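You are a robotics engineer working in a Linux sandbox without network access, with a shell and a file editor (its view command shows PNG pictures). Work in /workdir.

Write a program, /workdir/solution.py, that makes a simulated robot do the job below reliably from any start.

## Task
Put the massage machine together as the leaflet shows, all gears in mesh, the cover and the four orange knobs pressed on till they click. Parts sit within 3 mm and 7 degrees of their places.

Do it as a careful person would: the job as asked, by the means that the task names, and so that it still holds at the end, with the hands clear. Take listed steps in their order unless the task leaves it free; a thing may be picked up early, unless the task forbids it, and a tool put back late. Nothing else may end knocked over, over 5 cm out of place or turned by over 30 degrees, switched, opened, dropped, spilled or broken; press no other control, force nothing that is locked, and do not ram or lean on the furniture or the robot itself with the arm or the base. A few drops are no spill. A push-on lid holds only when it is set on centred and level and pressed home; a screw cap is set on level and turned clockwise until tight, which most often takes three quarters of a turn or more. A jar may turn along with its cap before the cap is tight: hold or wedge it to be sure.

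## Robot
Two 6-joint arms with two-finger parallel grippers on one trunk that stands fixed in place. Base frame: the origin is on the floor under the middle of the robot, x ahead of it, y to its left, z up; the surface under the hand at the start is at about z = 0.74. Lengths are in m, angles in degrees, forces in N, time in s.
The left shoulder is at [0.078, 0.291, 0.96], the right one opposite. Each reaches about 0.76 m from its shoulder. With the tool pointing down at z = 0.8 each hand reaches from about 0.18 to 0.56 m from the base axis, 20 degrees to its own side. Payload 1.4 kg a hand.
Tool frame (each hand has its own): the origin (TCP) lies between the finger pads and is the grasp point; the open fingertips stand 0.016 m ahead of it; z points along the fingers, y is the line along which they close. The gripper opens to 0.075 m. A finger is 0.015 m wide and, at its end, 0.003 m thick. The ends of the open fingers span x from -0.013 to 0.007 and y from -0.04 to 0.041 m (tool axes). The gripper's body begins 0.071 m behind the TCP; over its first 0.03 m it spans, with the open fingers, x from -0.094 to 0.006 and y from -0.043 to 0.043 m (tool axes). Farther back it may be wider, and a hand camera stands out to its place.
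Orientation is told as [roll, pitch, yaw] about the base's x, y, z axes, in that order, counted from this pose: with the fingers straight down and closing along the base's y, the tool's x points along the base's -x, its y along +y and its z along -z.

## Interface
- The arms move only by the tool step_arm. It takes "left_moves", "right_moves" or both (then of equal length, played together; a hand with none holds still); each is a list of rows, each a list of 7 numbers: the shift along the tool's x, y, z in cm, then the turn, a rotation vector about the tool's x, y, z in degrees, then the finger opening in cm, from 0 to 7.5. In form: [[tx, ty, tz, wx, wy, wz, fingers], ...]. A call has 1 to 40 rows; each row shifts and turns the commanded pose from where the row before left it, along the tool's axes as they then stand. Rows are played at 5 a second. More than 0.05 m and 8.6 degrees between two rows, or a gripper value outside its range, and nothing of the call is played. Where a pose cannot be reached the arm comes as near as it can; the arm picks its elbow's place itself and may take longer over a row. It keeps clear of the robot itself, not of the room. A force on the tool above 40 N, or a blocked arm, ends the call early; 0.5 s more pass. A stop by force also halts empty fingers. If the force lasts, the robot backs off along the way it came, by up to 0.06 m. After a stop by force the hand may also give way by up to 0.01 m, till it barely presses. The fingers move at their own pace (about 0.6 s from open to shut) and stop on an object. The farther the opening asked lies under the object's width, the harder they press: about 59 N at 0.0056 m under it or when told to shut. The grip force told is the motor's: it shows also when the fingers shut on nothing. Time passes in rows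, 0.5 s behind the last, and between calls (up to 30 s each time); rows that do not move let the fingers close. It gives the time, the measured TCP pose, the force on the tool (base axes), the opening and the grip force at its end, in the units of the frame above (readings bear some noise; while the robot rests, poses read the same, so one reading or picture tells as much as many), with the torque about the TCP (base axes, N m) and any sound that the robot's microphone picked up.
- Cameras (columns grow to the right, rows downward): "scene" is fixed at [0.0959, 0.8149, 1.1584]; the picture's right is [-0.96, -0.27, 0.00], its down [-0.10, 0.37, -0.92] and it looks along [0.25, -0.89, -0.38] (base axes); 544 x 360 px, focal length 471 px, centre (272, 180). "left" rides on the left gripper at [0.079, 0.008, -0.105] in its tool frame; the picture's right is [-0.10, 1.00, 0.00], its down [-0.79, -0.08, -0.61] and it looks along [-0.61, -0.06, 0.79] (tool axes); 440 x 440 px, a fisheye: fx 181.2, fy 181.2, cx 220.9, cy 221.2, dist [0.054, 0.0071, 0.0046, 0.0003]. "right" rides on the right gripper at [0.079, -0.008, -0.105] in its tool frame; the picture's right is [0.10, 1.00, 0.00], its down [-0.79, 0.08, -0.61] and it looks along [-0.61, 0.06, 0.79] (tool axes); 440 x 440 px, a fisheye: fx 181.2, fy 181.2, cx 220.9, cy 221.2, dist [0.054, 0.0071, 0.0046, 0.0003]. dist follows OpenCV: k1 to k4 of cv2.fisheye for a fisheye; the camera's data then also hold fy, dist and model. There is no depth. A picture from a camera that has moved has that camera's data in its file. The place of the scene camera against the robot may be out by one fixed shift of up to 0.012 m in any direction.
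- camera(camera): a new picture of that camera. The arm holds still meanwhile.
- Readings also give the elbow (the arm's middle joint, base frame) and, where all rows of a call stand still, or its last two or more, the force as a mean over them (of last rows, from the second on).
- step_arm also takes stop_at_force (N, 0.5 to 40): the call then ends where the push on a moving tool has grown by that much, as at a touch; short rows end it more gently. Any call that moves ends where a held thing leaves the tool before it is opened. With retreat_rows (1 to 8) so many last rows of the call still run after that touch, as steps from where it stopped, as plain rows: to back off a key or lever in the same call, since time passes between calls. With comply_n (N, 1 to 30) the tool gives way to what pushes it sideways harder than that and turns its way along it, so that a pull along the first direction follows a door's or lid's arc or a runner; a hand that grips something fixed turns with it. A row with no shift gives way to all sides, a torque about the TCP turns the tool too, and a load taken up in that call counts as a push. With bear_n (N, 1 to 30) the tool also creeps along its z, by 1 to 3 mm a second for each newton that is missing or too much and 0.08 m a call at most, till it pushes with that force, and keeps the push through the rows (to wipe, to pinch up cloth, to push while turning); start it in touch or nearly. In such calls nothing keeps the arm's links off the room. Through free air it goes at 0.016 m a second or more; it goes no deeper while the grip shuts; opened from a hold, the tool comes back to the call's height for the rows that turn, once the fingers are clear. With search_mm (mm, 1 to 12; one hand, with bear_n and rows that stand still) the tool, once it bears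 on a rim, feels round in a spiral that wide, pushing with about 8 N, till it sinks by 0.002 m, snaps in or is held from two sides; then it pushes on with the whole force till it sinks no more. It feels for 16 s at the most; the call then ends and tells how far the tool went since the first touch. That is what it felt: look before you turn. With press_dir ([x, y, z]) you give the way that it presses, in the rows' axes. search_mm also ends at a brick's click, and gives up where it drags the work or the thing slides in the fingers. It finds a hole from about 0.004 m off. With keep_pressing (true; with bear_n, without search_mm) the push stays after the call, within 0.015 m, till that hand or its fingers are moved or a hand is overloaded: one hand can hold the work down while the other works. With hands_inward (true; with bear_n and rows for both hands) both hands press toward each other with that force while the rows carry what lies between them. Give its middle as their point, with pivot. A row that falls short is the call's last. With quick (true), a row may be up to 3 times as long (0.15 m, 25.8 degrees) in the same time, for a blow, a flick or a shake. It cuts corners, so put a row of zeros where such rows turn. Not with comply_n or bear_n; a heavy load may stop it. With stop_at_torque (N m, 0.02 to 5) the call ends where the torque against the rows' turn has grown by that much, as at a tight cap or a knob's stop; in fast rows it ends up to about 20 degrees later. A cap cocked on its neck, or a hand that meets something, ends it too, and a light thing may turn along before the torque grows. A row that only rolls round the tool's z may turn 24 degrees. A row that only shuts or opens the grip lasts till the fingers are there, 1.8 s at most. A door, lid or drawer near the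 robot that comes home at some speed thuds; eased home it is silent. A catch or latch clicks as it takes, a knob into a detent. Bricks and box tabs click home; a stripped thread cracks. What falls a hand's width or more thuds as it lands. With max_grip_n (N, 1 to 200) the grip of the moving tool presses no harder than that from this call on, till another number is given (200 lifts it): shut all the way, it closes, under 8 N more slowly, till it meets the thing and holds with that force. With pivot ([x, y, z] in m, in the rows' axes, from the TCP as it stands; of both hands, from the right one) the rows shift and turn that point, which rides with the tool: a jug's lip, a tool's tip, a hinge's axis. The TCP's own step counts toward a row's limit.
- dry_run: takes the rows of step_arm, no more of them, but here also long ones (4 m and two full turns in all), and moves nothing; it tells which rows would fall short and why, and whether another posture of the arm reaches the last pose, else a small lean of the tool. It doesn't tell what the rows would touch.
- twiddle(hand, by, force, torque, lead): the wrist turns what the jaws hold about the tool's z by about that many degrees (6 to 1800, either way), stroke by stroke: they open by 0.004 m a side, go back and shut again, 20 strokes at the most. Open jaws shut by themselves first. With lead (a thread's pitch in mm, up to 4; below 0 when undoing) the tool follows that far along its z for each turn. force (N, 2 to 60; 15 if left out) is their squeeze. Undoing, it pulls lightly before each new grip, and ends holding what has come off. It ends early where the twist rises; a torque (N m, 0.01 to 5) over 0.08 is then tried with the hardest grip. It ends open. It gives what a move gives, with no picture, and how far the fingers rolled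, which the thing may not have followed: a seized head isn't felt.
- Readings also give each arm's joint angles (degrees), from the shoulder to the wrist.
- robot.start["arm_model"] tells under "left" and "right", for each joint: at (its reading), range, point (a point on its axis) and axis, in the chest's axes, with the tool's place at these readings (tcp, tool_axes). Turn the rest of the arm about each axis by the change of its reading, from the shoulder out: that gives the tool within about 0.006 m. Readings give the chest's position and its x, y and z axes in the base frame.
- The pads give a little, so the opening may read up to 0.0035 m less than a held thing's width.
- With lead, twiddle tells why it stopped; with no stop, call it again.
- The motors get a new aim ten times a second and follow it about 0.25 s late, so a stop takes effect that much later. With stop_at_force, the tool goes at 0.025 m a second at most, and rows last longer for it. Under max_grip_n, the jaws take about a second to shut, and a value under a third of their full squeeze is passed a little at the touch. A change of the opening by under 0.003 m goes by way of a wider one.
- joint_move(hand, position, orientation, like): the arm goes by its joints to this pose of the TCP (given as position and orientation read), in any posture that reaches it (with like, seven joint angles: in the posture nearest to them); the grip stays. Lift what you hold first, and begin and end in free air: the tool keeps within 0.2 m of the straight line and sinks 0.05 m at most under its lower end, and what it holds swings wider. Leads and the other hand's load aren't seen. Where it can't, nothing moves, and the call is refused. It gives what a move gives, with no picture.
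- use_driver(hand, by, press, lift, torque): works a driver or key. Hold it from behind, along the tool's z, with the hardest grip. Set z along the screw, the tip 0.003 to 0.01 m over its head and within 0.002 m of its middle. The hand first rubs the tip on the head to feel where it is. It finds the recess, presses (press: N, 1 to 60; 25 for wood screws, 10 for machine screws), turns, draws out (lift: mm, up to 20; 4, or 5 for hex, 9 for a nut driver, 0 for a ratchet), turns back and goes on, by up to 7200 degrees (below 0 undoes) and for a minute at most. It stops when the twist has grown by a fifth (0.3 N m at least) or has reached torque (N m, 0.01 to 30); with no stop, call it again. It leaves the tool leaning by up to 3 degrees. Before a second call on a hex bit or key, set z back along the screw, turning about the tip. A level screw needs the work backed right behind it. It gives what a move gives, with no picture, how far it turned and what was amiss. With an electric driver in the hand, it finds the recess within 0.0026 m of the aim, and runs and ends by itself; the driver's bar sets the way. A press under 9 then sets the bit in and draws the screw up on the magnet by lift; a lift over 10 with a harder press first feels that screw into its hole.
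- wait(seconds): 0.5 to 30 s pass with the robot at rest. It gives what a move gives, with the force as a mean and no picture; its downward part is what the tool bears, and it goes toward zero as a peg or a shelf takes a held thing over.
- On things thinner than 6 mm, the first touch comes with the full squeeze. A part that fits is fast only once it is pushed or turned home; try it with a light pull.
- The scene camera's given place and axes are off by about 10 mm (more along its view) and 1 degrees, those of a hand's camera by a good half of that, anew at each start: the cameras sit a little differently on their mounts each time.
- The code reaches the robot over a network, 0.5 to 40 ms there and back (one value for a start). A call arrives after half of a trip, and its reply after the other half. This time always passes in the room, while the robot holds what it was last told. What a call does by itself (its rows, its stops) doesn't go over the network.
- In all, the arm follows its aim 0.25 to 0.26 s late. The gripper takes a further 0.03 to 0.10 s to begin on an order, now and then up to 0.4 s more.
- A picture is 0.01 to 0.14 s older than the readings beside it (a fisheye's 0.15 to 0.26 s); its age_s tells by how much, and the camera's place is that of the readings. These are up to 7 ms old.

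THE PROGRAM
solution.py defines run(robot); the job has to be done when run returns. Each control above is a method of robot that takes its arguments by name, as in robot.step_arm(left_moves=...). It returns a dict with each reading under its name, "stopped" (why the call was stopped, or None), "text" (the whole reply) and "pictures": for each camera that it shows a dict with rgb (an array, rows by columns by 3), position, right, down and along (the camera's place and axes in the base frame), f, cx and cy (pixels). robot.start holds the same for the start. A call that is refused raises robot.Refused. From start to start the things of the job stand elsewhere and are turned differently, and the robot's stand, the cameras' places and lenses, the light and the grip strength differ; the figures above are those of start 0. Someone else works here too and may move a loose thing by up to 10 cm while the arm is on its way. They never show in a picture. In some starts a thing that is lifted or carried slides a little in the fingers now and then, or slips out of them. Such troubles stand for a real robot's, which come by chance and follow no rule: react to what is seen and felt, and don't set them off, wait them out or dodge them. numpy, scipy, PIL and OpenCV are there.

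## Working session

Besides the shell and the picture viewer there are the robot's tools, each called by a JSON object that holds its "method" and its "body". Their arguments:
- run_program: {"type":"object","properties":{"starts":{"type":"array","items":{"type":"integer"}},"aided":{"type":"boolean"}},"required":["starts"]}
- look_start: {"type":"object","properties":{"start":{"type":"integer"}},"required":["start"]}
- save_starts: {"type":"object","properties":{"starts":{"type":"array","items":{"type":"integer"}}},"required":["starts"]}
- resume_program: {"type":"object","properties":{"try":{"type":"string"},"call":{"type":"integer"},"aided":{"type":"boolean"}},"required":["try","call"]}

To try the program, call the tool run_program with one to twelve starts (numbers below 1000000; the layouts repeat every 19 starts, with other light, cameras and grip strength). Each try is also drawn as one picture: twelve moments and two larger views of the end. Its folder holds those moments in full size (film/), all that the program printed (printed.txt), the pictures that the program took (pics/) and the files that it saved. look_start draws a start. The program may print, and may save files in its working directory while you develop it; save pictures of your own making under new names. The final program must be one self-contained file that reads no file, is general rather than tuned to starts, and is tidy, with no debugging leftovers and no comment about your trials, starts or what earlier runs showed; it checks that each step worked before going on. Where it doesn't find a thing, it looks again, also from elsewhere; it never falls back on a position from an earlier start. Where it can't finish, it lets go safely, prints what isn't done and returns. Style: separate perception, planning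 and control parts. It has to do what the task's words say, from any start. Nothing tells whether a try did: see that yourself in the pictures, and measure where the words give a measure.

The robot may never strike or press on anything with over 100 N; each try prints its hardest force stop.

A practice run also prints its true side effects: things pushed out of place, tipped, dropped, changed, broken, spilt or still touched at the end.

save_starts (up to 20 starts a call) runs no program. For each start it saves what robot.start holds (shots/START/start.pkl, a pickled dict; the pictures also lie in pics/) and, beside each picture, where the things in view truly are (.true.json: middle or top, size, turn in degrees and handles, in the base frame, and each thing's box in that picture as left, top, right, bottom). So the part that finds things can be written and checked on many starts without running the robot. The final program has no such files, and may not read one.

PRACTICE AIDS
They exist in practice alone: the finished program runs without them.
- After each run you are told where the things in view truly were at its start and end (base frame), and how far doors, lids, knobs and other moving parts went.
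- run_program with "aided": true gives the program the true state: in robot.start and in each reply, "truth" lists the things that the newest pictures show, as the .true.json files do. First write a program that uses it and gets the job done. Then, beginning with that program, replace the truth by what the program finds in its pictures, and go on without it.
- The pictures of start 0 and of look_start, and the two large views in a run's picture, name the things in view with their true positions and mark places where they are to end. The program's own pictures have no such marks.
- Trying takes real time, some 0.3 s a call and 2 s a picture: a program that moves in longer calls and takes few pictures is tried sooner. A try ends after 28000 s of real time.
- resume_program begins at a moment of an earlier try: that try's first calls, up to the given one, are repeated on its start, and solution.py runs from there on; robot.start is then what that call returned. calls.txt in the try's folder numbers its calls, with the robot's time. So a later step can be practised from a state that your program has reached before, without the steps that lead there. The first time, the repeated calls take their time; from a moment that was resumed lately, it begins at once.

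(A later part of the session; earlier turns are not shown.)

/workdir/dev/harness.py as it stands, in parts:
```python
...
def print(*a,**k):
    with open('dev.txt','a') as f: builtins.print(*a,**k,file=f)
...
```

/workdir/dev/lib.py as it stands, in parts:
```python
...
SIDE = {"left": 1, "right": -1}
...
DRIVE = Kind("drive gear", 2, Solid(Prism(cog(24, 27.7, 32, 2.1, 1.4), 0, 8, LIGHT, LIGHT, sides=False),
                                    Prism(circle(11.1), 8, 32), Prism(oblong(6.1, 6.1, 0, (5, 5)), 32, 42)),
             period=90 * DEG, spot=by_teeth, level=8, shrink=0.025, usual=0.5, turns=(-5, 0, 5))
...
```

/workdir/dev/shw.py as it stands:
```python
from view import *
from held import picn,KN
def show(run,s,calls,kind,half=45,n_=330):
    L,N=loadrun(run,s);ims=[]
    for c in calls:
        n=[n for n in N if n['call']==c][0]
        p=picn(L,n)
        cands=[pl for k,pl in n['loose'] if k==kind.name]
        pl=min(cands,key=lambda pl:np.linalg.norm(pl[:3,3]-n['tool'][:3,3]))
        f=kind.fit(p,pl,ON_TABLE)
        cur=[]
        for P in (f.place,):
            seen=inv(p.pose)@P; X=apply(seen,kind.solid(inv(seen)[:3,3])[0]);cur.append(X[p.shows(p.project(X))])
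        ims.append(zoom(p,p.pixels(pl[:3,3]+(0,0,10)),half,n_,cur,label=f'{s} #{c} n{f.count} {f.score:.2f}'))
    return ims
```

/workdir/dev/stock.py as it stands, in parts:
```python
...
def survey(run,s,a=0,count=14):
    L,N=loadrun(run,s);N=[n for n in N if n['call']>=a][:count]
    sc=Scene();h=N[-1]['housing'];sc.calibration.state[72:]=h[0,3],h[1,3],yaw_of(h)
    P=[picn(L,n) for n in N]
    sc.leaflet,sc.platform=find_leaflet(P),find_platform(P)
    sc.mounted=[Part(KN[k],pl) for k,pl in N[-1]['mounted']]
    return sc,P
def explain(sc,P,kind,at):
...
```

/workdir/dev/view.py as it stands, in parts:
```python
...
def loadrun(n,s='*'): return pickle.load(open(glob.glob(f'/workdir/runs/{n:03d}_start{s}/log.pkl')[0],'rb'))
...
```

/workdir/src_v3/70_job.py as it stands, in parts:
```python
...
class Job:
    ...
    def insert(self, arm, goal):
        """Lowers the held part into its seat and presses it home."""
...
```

{"method": "run_program", "body": {"starts": [149,6,9,12,18,3,104,7]}}

```text
start 149: the program ran to its end; ended at 166 s after 58 calls; force stops 0; side effects: none; picture: runs/037_start149/film.png
truly, at the start (base frame, m): machine housing middle [0.411, 0.04, 0.765], turned -90.0 degrees; gear motor middle [0.536, 0.138, 0.76], turned 176.0 degrees; battery pack middle [0.541, -0.297, 0.757], turned -73.0 degrees; idler gear middle [0.494, 0.374, 0.75], turned -165.0 degrees; drive gear middle [0.56, -0.046, 0.761], turned 42.0 degrees; kneading disc middle [0.441, 0.26, 0.751], turned -94.0 degrees; idler gear middle [0.607, -0.179, 0.75], turned 37.0 degrees; drive gear middle [0.701, -0.226, 0.761], turned -135.0 degrees; kneading disc middle [0.32, 0.28, 0.751], turned 32.0 degrees; massage knob middle [0.286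, 0.14, 0.753], turned 94.0 degrees; massage knob middle [0.277, 0.075, 0.753], turned -10.0 degrees; massage knob middle [0.285, 0.006, 0.753], turned 101.0 degrees; massage knob middle [0.29, -0.046, 0.753], turned 109.0 degrees; machine cover middle [0.384, -0.173, 0.752], turned -2.0 degrees; green plug middle [0.509, -0.624, 0.748], turned 1.0 degrees
truly, at the end (base frame, m): machine housing middle [0.411, 0.04, 0.765], turned -90.0 degrees; gear motor middle [0.536, 0.138, 0.76], turned 176.0 degrees; battery pack middle [0.541, -0.297, 0.757], turned -73.0 degrees; idler gear middle [0.494, 0.374, 0.75], turned -165.0 degrees; drive gear middle [0.56, -0.046, 0.761], turned 42.0 degrees; kneading disc middle [0.441, 0.26, 0.751], turned -94.0 degrees; idler gear middle [0.607, -0.179, 0.75], turned 37.0 degrees; drive gear middle [0.701, -0.226, 0.761], turned -135.0 degrees; kneading disc middle [0.32, 0.28, 0.751], turned 32.0 degrees; massage knob middle [0.286, 0.14, 0.753], turned 94.0 degrees; massage knob middle [0.277, 0.075, 0.753], turned -10.0 degrees; massage knob middle [0.285, 0.006, 0.753], turned 101.0 degrees; massage knob middle [0.29, -0.046, 0.753], turned 109.0 degrees; machine cover middle [0.384, -0.173, 0.752], turned -2.0 degrees; green plug middle [0.509, -0.624, 0.748], turned 1.0 degrees; black plug middle [0.593, -0.626, 0.748], turned 1.0 degrees

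start 6: the program ran to its end; ended at 157 s after 57 calls; force stops 0; side effects: none; picture: runs/037_start6/film.png
truly, at the start (base frame, m): machine housing middle [0.461, -0.01, 0.765], turned -90.0 degrees; gear motor middle [0.584, 0.042, 0.76], turned -81.0 degrees; battery pack middle [0.647, -0.002, 0.757], turned -110.0 degrees; idler gear middle [0.548, 0.138, 0.75], turned 16.0 degrees; drive gear middle [0.631, 0.133, 0.761], turned -99.0 degrees; kneading disc middle [0.53, 0.233, 0.751], turned 8.0 degrees; idler gear middle [0.607, -0.247, 0.75], turned -40.0 degrees; drive gear middle [0.6, -0.08, 0.761], turned -90.0 degrees; kneading disc middle [0.378, 0.179, 0.751], turned -93.0 degrees; massage knob middle [0.393, 0.257, 0.753], turned -176.0 degrees; massage knob middle [0.345, 0.018, 0.753], turned -24.0 degrees; massage knob middle [0.637, -0.186, 0.753], turned -41.0 degrees; massage knob middle [0.324, -0.108, 0.753], turned -160.0 degrees; machine cover middle [0.434, -0.29, 0.752], turned -20.0 degrees
truly, at the end (base frame, m): machine housing middle [0.484, -0.068, 0.765], turned -89.0 degrees; gear motor middle [0.584, 0.042, 0.76], turned -81.0 degrees; battery pack middle [0.647, -0.002, 0.757], turned -110.0 degrees; idler gear middle [0.548, 0.138, 0.75], turned 16.0 degrees; drive gear middle [0.631, 0.133, 0.761], turned -99.0 degrees; kneading disc middle [0.53, 0.233, 0.751], turned 8.0 degrees; idler gear middle [0.607, -0.247, 0.75], turned -40.0 degrees; drive gear middle [0.6, -0.08, 0.761], turned -90.0 degrees; kneading disc middle [0.378, 0.179, 0.751], turned -93.0 degrees; massage knob middle [0.393, 0.257, 0.753], turned -176.0 degrees; massage knob middle [0.345, 0.018, 0.753], turned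 -24.0 degrees; massage knob middle [0.637, -0.186, 0.753], turned -41.0 degrees; massage knob middle [0.324, -0.108, 0.753], turned -160.0 degrees; machine cover middle [0.434, -0.29, 0.752], turned -20.0 degrees; green plug middle [0.559, -0.674, 0.748], turned 1.0 degrees

start 9: the program ran to its end; ended at 158 s after 57 calls; force stops 0; side effects: none; picture: runs/037_start9/film.png
truly, at the start (base frame, m): machine housing middle [0.508, -0.111, 0.765], turned -88.0 degrees; gear motor middle [0.363, 0.058, 0.76], turned 20.0 degrees; battery pack middle [0.694, -0.258, 0.757], turned 179.0 degrees; idler gear middle [0.446, 0.069, 0.75], turned 137.0 degrees; drive gear middle [0.653, 0.149, 0.761], turned -177.0 degrees; kneading disc middle [0.657, 0.01, 0.751], turned -82.0 degrees; idler gear middle [0.708, -0.386, 0.75], turned 59.0 degrees; drive gear middle [0.662, -0.116, 0.761], turned -20.0 degrees; kneading disc middle [0.418, 0.21, 0.751], turned 115.0 degrees; massage knob middle [0.368, -0.076, 0.753], turned 85.0 degrees; massage knob middle [0.573, 0.176, 0.753], turned -153.0 degrees; massage knob middle [0.377, -0.14, 0.753], turned 106.0 degrees; massage knob middle [0.381, -0.205, 0.753], turned 81.0 degrees; machine cover middle [0.511, -0.377, 0.752], turned -14.0 degrees
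truly, at the end (base frame, m): machine housing middle [0.508, -0.111, 0.765], turned -88.0 degrees; gear motor middle [0.363, 0.058, 0.76], turned 20.0 degrees; battery pack middle [0.694, -0.258, 0.757], turned 179.0 degrees; idler gear middle [0.446, 0.069, 0.75], turned 137.0 degrees; drive gear middle [0.653, 0.149, 0.761], turned -177.0 degrees; kneading disc middle [0.657, 0.01, 0.751], turned -82.0 degrees; idler gear middle [0.708, -0.386, 0.75], turned 59.0 degrees; drive gear middle [0.662, -0.116, 0.761], turned -20.0 degrees; kneading disc middle [0.418, 0.21, 0.751], turned 115.0 degrees; massage knob middle [0.368, -0.076, 0.753], turned 85.0 degrees; massage knob middle [0.573, 0.176, 0.753], turned -153.0 degrees; massage knob middle [0.377, -0.14, 0.753], turned 106.0 degrees; massage knob middle [0.381, -0.205, 0.753], turned 81.0 degrees; machine cover middle [0.511, -0.377, 0.752], turned -14.0 degrees

start 12: the program ran to its end; ended at 152 s after 57 calls; force stops 0; side effects: none; picture: runs/037_start12/film.png
truly, at the start (base frame, m): machine housing middle [0.367, -0.024, 0.765], turned -94.0 degrees; gear motor middle [0.553, 0.021, 0.76], turned 173.0 degrees; battery pack middle [0.495, -0.13, 0.757], turned -163.0 degrees; idler gear middle [0.55, 0.106, 0.75], turned 120.0 degrees; drive gear middle [0.488, 0.292, 0.761], turned -159.0 degrees; kneading disc middle [0.382, 0.176, 0.751], turned -95.0 degrees; idler gear middle [0.491, -0.198, 0.75], turned 143.0 degrees; drive gear middle [0.644, -0.268, 0.761], turned -59.0 degrees; kneading disc middle [0.251, 0.182, 0.751], turned -92.0 degrees; massage knob middle [0.394, 0.261, 0.753], turned 55.0 degrees; massage knob middle [0.525, 0.171, 0.753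], turned -96.0 degrees; massage knob middle [0.222, -0.021, 0.753], turned 101.0 degrees; massage knob middle [0.224, -0.178, 0.753], turned 31.0 degrees; machine cover middle [0.347, -0.289, 0.752], turned 92.0 degrees; machine leaflet middle [0.697, 0.015, 0.873], turned -91.0 degrees
truly, at the end (base frame, m): machine housing middle [0.367, -0.024, 0.765], turned -94.0 degrees; gear motor middle [0.553, 0.021, 0.76], turned 173.0 degrees; battery pack middle [0.495, -0.13, 0.757], turned -163.0 degrees; idler gear middle [0.55, 0.106, 0.75], turned 120.0 degrees; drive gear middle [0.488, 0.292, 0.761], turned -159.0 degrees; kneading disc middle [0.382, 0.176, 0.751], turned -95.0 degrees; idler gear middle [0.491, -0.198, 0.75], turned 143.0 degrees; drive gear middle [0.644, -0.268, 0.761], turned -59.0 degrees; kneading disc middle [0.251, 0.182, 0.751], turned -92.0 degrees; massage knob middle [0.394, 0.261, 0.753], turned 55.0 degrees; massage knob middle [0.525, 0.171, 0.753], turned -96.0 degrees; massage knob middle [0.222, -0.021, 0.753], turned 101.0 degrees; massage knob middle [0.224, -0.178, 0.753], turned 31.0 degrees; machine cover middle [0.347, -0.289, 0.752], turned 92.0 degrees; green plug middle [0.459, -0.674, 0.748], turned 1.0 degrees; black plug middle [0.543, -0.676, 0.748], turned 1.0 degrees

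start 18: the program ran to its end; ended at 154 s after 57 calls; force stops 0; side effects: none; picture: runs/037_start18/film.png
truly, at the start (base frame, m): machine housing middle [0.314, -0.068, 0.765], turned 93.0 degrees; gear motor middle [0.486, -0.006, 0.76], turned -153.0 degrees; battery pack middle [0.489, -0.242, 0.757], turned -84.0 degrees; idler gear middle [0.467, 0.267, 0.75], turned -20.0 degrees; drive gear middle [0.46, 0.139, 0.761], turned 100.0 degrees; kneading disc middle [0.271, 0.135, 0.751], turned 72.0 degrees; idler gear middle [0.477, -0.31, 0.75], turned 46.0 degrees; drive gear middle [0.458, -0.114, 0.761], turned -68.0 degrees; kneading disc middle [0.221, 0.312, 0.751], turned 76.0 degrees; massage knob middle [0.378, 0.257, 0.753], turned 94.0 degrees; massage knob middle [0.174, -0.057, 0.753], turned 94.0 degrees; massage knob middle [0.183, -0.191, 0.753], turned -65.0 degrees; massage knob middle [0.369, 0.113, 0.753], turned 171.0 degrees; machine cover middle [0.298, -0.328, 0.752], turned -5.0 degrees; machine leaflet middle [0.652, -0.034, 0.873], turned -87.0 degrees
truly, at the end (base frame, m): machine housing middle [0.314, -0.068, 0.765], turned 93.0 degrees; gear motor middle [0.486, -0.006, 0.76], turned -153.0 degrees; battery pack middle [0.489, -0.242, 0.757], turned -84.0 degrees; idler gear middle [0.467, 0.267, 0.75], turned -20.0 degrees; drive gear middle [0.46, 0.139, 0.761], turned 100.0 degrees; kneading disc middle [0.271, 0.135, 0.751], turned 72.0 degrees; idler gear middle [0.477, -0.31, 0.75], turned 46.0 degrees; drive gear middle [0.458, -0.114, 0.761], turned -68.0 degrees; kneading disc middle [0.221, 0.312, 0.751], turned 76.0 degrees; massage knob middle [0.378, 0.257, 0.753],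 turned 94.0 degrees; massage knob middle [0.174, -0.057, 0.753], turned 94.0 degrees; massage knob middle [0.183, -0.191, 0.753], turned -65.0 degrees; massage knob middle [0.369, 0.113, 0.753], turned 171.0 degrees; machine cover middle [0.298, -0.328, 0.752], turned -5.0 degrees; green plug middle [0.409, -0.674, 0.748], turned 1.0 degrees; black plug middle [0.493, -0.676, 0.748], turned 1.0 degrees

start 3: the program ran to its end; ended at 158 s after 57 calls; force stops 0; side effects: none; picture: runs/037_start3/film.png
truly, at the start (base frame, m): machine housing middle [0.312, 0.049, 0.765], turned -88.0 degrees; gear motor middle [0.435, 0.051, 0.76], turned -83.0 degrees; battery pack middle [0.544, -0.244, 0.757], turned -5.0 degrees; idler gear middle [0.474, 0.216, 0.75], turned -73.0 degrees; drive gear middle [0.463, 0.127, 0.761], turned -75.0 degrees; kneading disc middle [0.352, 0.252, 0.751], turned -90.0 degrees; idler gear middle [0.445, -0.233, 0.75], turned -77.0 degrees; drive gear middle [0.458, -0.144, 0.761], turned -114.0 degrees; kneading disc middle [0.225, 0.304, 0.751], turned -17.0 degrees; massage knob middle [0.537, 0.279, 0.753], turned -67.0 degrees; massage knob middle [0.179, 0.14, 0.753], turned 106.0 degrees; massage knob middle [0.206, 0.213, 0.753], turned 65.0 degrees; massage knob middle [0.188, -0.021, 0.753], turned 20.0 degrees; machine cover middle [0.267, -0.185, 0.752], turned 4.0 degrees; machine leaflet middle [0.642, 0.023, 0.873], turned -84.0 degrees
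truly, at the end (base frame, m): machine housing middle [0.312, 0.049, 0.765], turned -88.0 degrees; gear motor middle [0.435, 0.051, 0.76], turned -83.0 degrees; battery pack middle [0.544, -0.244, 0.757], turned -5.0 degrees; idler gear middle [0.474, 0.216, 0.75], turned -73.0 degrees; drive gear middle [0.463, 0.127, 0.761], turned -75.0 degrees; kneading disc middle [0.352, 0.252, 0.751], turned -90.0 degrees; idler gear middle [0.445, -0.233, 0.75], turned -77.0 degrees; drive gear middle [0.458, -0.144, 0.761], turned -114.0 degrees; kneading disc middle [0.225, 0.304, 0.751], turned -17.0 degrees; massage knob middle [0.537, 0.279, 0.753], turned -67.0 degrees; massage knob middle [0.179, 0.14, 0.753], turned 106.0 degrees; massage knob middle [0.206, 0.213, 0.753], turned 65.0 degrees; massage knob middle [0.188, -0.021, 0.753], turned 20.0 degrees; machine cover middle [0.267, -0.185, 0.752], turned 4.0 degrees; green plug middle [0.409, -0.624, 0.748], turned 1.0 degrees; black plug middle [0.493, -0.626, 0.748], turned 1.0 degrees

start 104: the program ran to its end; ended at 156 s after 57 calls; force stops 0; side effects: none; picture: runs/037_start104/film.png
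truly, at the start (base frame, m): machine housing middle [0.508, -0.111, 0.765], turned -88.0 degrees; gear motor middle [0.363, 0.058, 0.76], turned 20.0 degrees; battery pack middle [0.694, -0.258, 0.757], turned 179.0 degrees; idler gear middle [0.446, 0.069, 0.75], turned 137.0 degrees; drive gear middle [0.653, 0.149, 0.761], turned -177.0 degrees; kneading disc middle [0.657, 0.01, 0.751], turned -82.0 degrees; idler gear middle [0.708, -0.386, 0.75], turned 59.0 degrees; drive gear middle [0.662, -0.116, 0.761], turned -20.0 degrees; kneading disc middle [0.418, 0.21, 0.751], turned 115.0 degrees; massage knob middle [0.368, -0.076, 0.753], turned 85.0 degrees; massage knob middle [0.573, 0.176, 0.753], turned -153.0 degrees; massage knob middle [0.377, -0.14, 0.753], turned 106.0 degrees; massage knob middle [0.381, -0.205, 0.753], turned 81.0 degrees; machine cover middle [0.511, -0.377, 0.752], turned -14.0 degrees
truly, at the end (base frame, m): machine housing middle [0.508, -0.111, 0.765], turned -88.0 degrees; gear motor middle [0.363, 0.058, 0.76], turned 20.0 degrees; battery pack middle [0.694, -0.258, 0.757], turned 179.0 degrees; idler gear middle [0.446, 0.069, 0.75], turned 137.0 degrees; drive gear middle [0.653, 0.149, 0.761], turned -177.0 degrees; kneading disc middle [0.657, 0.01, 0.751], turned -82.0 degrees; idler gear middle [0.708, -0.386, 0.75], turned 59.0 degrees; drive gear middle [0.662, -0.116, 0.761], turned -20.0 degrees; kneading disc middle [0.418, 0.21, 0.751], turned 115.0 degrees; massage knob middle [0.368, -0.076, 0.753], turned 85.0 degrees; massage knob middle [0.573, 0.176, 0.753], turned -153.0 degrees; massage knob middle [0.377, -0.14, 0.753], turned 106.0 degrees; massage knob middle [0.381, -0.205, 0.753], turned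 81.0 degrees; machine cover middle [0.511, -0.377, 0.752], turned -14.0 degrees

start 7: the program ran to its end; ended at 155 s after 57 calls; force stops 0; side effects: none; picture: runs/037_start7/film.png
truly, at the start (base frame, m): machine housing middle [0.453, -0.203, 0.765], turned -88.0 degrees; gear motor middle [0.631, 0.106, 0.76], turned 128.0 degrees; battery pack middle [0.611, -0.067, 0.757], turned 3.0 degrees; idler gear middle [0.492, 0.171, 0.75], turned -112.0 degrees; drive gear middle [0.614, 0.015, 0.761], turned 0.0 degrees; kneading disc middle [0.488, 0.025, 0.751], turned -90.0 degrees; idler gear middle [0.595, -0.143, 0.75], turned 126.0 degrees; drive gear middle [0.719, -0.43, 0.761], turned -105.0 degrees; kneading disc middle [0.372, 0.089, 0.751], turned -68.0 degrees; massage knob middle [0.313, -0.175, 0.753], turned 87.0 degrees; massage knob middle [0.398, -0.015, 0.753], turned 37.0 degrees; massage knob middle [0.33, -0.002, 0.753], turned 56.0 degrees; massage knob middle [0.32, -0.119, 0.753], turned -129.0 degrees; machine cover middle [0.474, -0.443, 0.752], turned 171.0 degrees
truly, at the end (base frame, m): machine housing middle [0.453, -0.203, 0.765], turned -88.0 degrees; gear motor middle [0.631, 0.106, 0.76], turned 128.0 degrees; battery pack middle [0.611, -0.067, 0.757], turned 3.0 degrees; idler gear middle [0.492, 0.171, 0.75], turned -112.0 degrees; drive gear middle [0.614, 0.015, 0.761], turned 0.0 degrees; kneading disc middle [0.488, 0.025, 0.751], turned -90.0 degrees; idler gear middle [0.595, -0.143, 0.75], turned 126.0 degrees; drive gear middle [0.719, -0.43, 0.761], turned -105.0 degrees; kneading disc middle [0.372, 0.089, 0.751], turned -68.0 degrees; massage knob middle [0.313,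 -0.175, 0.753], turned 87.0 degrees; massage knob middle [0.398, -0.015, 0.753], turned 37.0 degrees; massage knob middle [0.33, -0.002, 0.753], turned 56.0 degrees; massage knob middle [0.32, -0.119, 0.753], turned -129.0 degrees; machine cover middle [0.474, -0.443, 0.752], turned 171.0 degrees
```

```bash
cd /workdir && export OMP_NUM_THREADS=1 OPENBLAS_NUM_THREADS=1; grep -h "stock\|Trace\|stopped" runs/037_start{149,6,9,12,18,3,104,7}/dev.txt | cut -c1-330; cat > tmp/r1.py <<'P'
import sys;sys.path.insert(0,'/workdir/dev')
from stock import *
L,N=loadrun(37,6)
print([(n['call'],n['housing'][:2,3].round().tolist(),n['seen']) for n in N][12:])
for s in (149,6,9,12,18,3,104,7):
    L,N=loadrun(37,s);print(s,'max force',max(np.linalg.norm(r[h+'_wrist_force']) for _,_,r in L if 'left_position' in r for h in SIDE).round(),[n['tool'][:3,3].round().astype(int).tolist() for n in N[19:22]+N[25:28]])
sc,P=survey(37,149,0,28)
explain(sc,P,DRIVE,[690,-222])
P
python tmp/r1.py
```

```text
stock [('bat', 532, -295), ('mot', 526, 144), ('idl', 481, 382), ('idl', 597, -175), ('dri', 551, -40), ('cov', 376, -170), ('dis', 309, 284), ('dis', 429, 265), ('kno', 275, 143), ('kno', 265, 79), ('kno', 275, 9), ('kno', 280, -43)] housing [400.6  44.3] -90 missing ['drive gear']
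stock [('bat', 533, -295), ('mot', 525, 143), ('idl', 481, 380), ('idl', 598, -175), ('dri', 551, -39), ('dri', 694, -222), ('cov', 375, -170), ('dis', 308, 284), ('dis', 429, 265), ('kno', 275, 143), ('kno', 265, 78), ('kno', 274, 9), ('kno', 279, -43)] housing [400.3  44.1] -90 missing []
stock [('bat', 644, 2), ('mot', 579, 47), ('idl', 542, 143), ('idl', 603, -240), ('dri', 595, -73), ('dri', 626, 139), ('cov', 431, -286), ('dis', 372, 183), ('dis', 523, 237), ('kno', 340, 22), ('kno', 319, -104), ('kno', 633, -180), ('kno', 386, 261)] housing [479.5 -62.4] -89 missing []
stock [('bat', 644, 2), ('mot', 579, 48), ('idl', 604, -240), ('idl', 542, 144), ('dri', 595, -73), ('dri', 625, 139), ('cov', 432, -286), ('dis', 372, 183), ('dis', 523, 238), ('kno', 634, -180), ('kno', 340, 22), ('kno', 386, 262), ('kno', 320, -104)] housing [480.  -62.4] -89 missing []
stock [('bat', 696, -258), ('mot', 366, 57), ('idl', 449, 68), ('idl', 711, -386), ('dri', 665, -116), ('dri', 657, 149), ('cov', 514, -377), ('dis', 421, 208), ('dis', 661, 9), ('kno', 577, 174), ('kno', 371, -76), ('kno', 381, -140), ('kno', 386, -204)] housing [ 510.8 -110.6] -88 missing []
stock [('bat', 695, -259), ('mot', 367, 56), ('idl', 449, 68), ('idl', 710, -386), ('dri', 657, 148), ('dri', 664, -117), ('cov', 514, -378), ('dis', 422, 209), ('dis', 661, 9), ('kno', 578, 174), ('kno', 371, -77), ('kno', 385, -205), ('kno', 380, -140)] housing [ 510.7 -111.1] -88 missing []
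stock [('bat', 480, -128), ('mot', 539, 20), ('idl', 476, -197), ('idl', 539, 106), ('dri', 477, 294), ('dri', 627, -268), ('cov', 332, -289), ('dis', 370, 175), ('dis', 239, 183), ('kno', 382, 262), ('kno', 513, 172), ('kno', 209, -20), ('kno', 211, -177)] housing [353.8 -22.9] -94 missing []
stock [('bat', 482, -130), ('mot', 539, 20), ('idl', 477, -197), ('idl', 539, 107), ('dri', 476, 294), ('dri', 627, -270), ('cov', 332, -288), ('dis', 370, 175), ('dis', 239, 183), ('kno', 383, 262), ('kno', 513, 172), ('kno', 209, -20), ('kno', 212, -177)] housing [353.8 -22.9] -94 missing []
stock [('bat', 494, -239), ('mot', 489, -2), ('idl', 481, -307), ('idl', 470, 269), ('dri', 463, -111), ('dri', 463, 142), ('cov', 303, -326), ('dis', 274, 136), ('dis', 223, 313), ('kno', 372, 116), ('kno', 381, 260), ('kno', 179, -54), ('kno', 187, -189)] housing [317.8 -65.5] 93 missing []
stock [('bat', 492, -239), ('mot', 489, -3), ('idl', 481, -307), ('idl', 470, 270), ('dri', 463, -110), ('dri', 463, 142), ('cov', 303, -326), ('dis', 274, 137), ('dis', 223, 314), ('kno', 381, 260), ('kno', 373, 116), ('kno', 179, -55), ('kno', 188, -189)] housing [318.  -65.3] 93 missing []
stock [('bat', 545, -233), ('mot', 431, 59), ('idl', 445, -225), ('idl', 467, 225), ('dri', 458, -136), ('dri', 459, 137), ('cov', 267, -179), ('dis', 345, 259), ('dis', 218, 311), ('kno', 199, 218), ('kno', 531, 291), ('kno', 174, 144), ('kno', 186, -16)] housing [307.5  55.9] -87 missing []
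stock [('bat', 544, -236), ('mot', 431, 59), ('idl', 446, -225), ('idl', 468, 225), ('dri', 459, -136), ('dri', 460, 136), ('cov', 267, -180), ('dis', 346, 259), ('dis', 219, 310), ('kno', 200, 217), ('kno', 532, 290), ('kno', 175, 144), ('kno', 187, -17)] housing [308.2  55.3] -87 missing []
stock [('bat', 697, -258), ('mot', 367, 57), ('idl', 450, 69), ('idl', 711, -386), ('dri', 666, -116), ('dri', 659, 148), ('cov', 514, -376), ('dis', 660, 8), ('dis', 422, 208), ('kno', 577, 175), ('kno', 371, -75), ('kno', 380, -140), ('kno', 384, -205)] housing [ 510.4 -111.2] -88 missing []
stock [('bat', 694, -260), ('mot', 367, 58), ('idl', 709, -386), ('idl', 450, 69), ('dri', 655, 149), ('dri', 665, -116), ('cov', 515, -377), ('dis', 660, 10), ('dis', 422, 209), ('kno', 577, 176), ('kno', 371, -75), ('kno', 380, -140), ('kno', 384, -205)] housing [ 510.8 -110.5] -88 missing []
stock [('bat', 609, -68), ('mot', 631, 104), ('idl', 494, 171), ('idl', 593, -144), ('dri', 613, 14), ('dri', 719, -433), ('cov', 471, -444), ('dis', 373, 88), ('dis', 488, 23), ('kno', 329, -4), ('kno', 397, -17), ('kno', 318, -119), ('kno', 312, -175)] housing [ 450.6 -204.8] -88 missing []
stock [('bat', 608, -69), ('mot', 629, 104), ('idl', 491, 170), ('idl', 593, -145), ('dri', 717, -433), ('dri', 613, 13), ('cov', 471, -444), ('dis', 373, 88), ('dis', 488, 23), ('kno', 329, -3), ('kno', 397, -17), ('kno', 319, -119), ('kno', 312, -176)] housing [ 450.9 -204.8] -88 missing []
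[(26, [480.0, -63.0], np.True_), (28, [480.0, -62.0], np.True_), (29, [480.0, -62.0], np.True_), (30, [480.0, -62.0], np.True_), (33, [480.0, -62.0], np.True_), (35, [480.0, -62.0], np.True_), (37, [480.0, -62.0], False), (39, [480.0, -62.0], False), (41, [480.0, -62.0], False), (43, [480.0, -62.0], False), (46, [480.0, -62.0], np.True_), (48, [480.0, -62.0], False), (50, [480.0, -62.0], False), (52, [480.0, -62.0], False), (54, [480.0, -62.0], False), (56, [480.0, -62.0], False)]
149 max force 14.0 [[666, 479, 918], [660, 314, 904], [644, 166, 906], [671, -381, 917], [729, -205, 909], [669, -93, 895]]
6 max force 10.0 [[685, 368, 911], [711, 226, 903], [694, 84, 914], [689, -471, 909], [740, -306, 910], [690, -193, 887]]
9 max force 9.0 [[685, 320, 902], [705, 189, 906], [685, 57, 919], [683, -503, 913], [739, -347, 911], [696, -235, 878]]
12 max force 9.0 [[618, 413, 918], [632, 258, 896], [602, 113, 906], [623, -446, 915], [684, -270, 912], [592, -160, 891]]
18 max force 9.0 [[580, 369, 913], [579, 223, 896], [562, 82, 911], [588, -492, 914], [635, -308, 909], [596, -187, 889]]
3 max force 8.0 [[571, 490, 914], [583, 324, 895], [545, 181, 914], [579, -371, 912], [624, -195, 905], [568, -89, 887]]
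104 max force 16.0 [[689, 321, 911], [706, 191, 908], [685, 59, 917], [683, -503, 916], [739, -346, 906], [698, -232, 885]]
7 max force 10.0 [[689, 232, 915], [690, 107, 908], [651, -22, 909], [646, -593, 913], [722, -431, 908], [701, -311, 889]]
mark 0.6671317138668454 w [0.   0.   0.   0.   0.   0.   0.05 0.   0.12 0.11 0.1  0.11 0.04 0.   0.   0.   0.   0.   0.   0.   0.   0.   0.03 0.06 0.12 0.13 0.24 0.2 ] spot [0.   0.13 0.17 0.   0.   0.   0.65 0.   0.21 0.36 0.2  0.54 0.31 0.   0.   0.   0.   0.   0.   0.   0.   0.   0.18 0.24 0.58 1.34 2.85 1.97]
26 share 0.54 156 [ 694.21 -221.57  740.11]
27 share 0.45 242 [ 694.43 -223.82  740.05]
25 share 0.44 244 [ 691.17 -222.4   740.01]
8 share 0.23 248 [ 694.63 -221.46  739.91]
```

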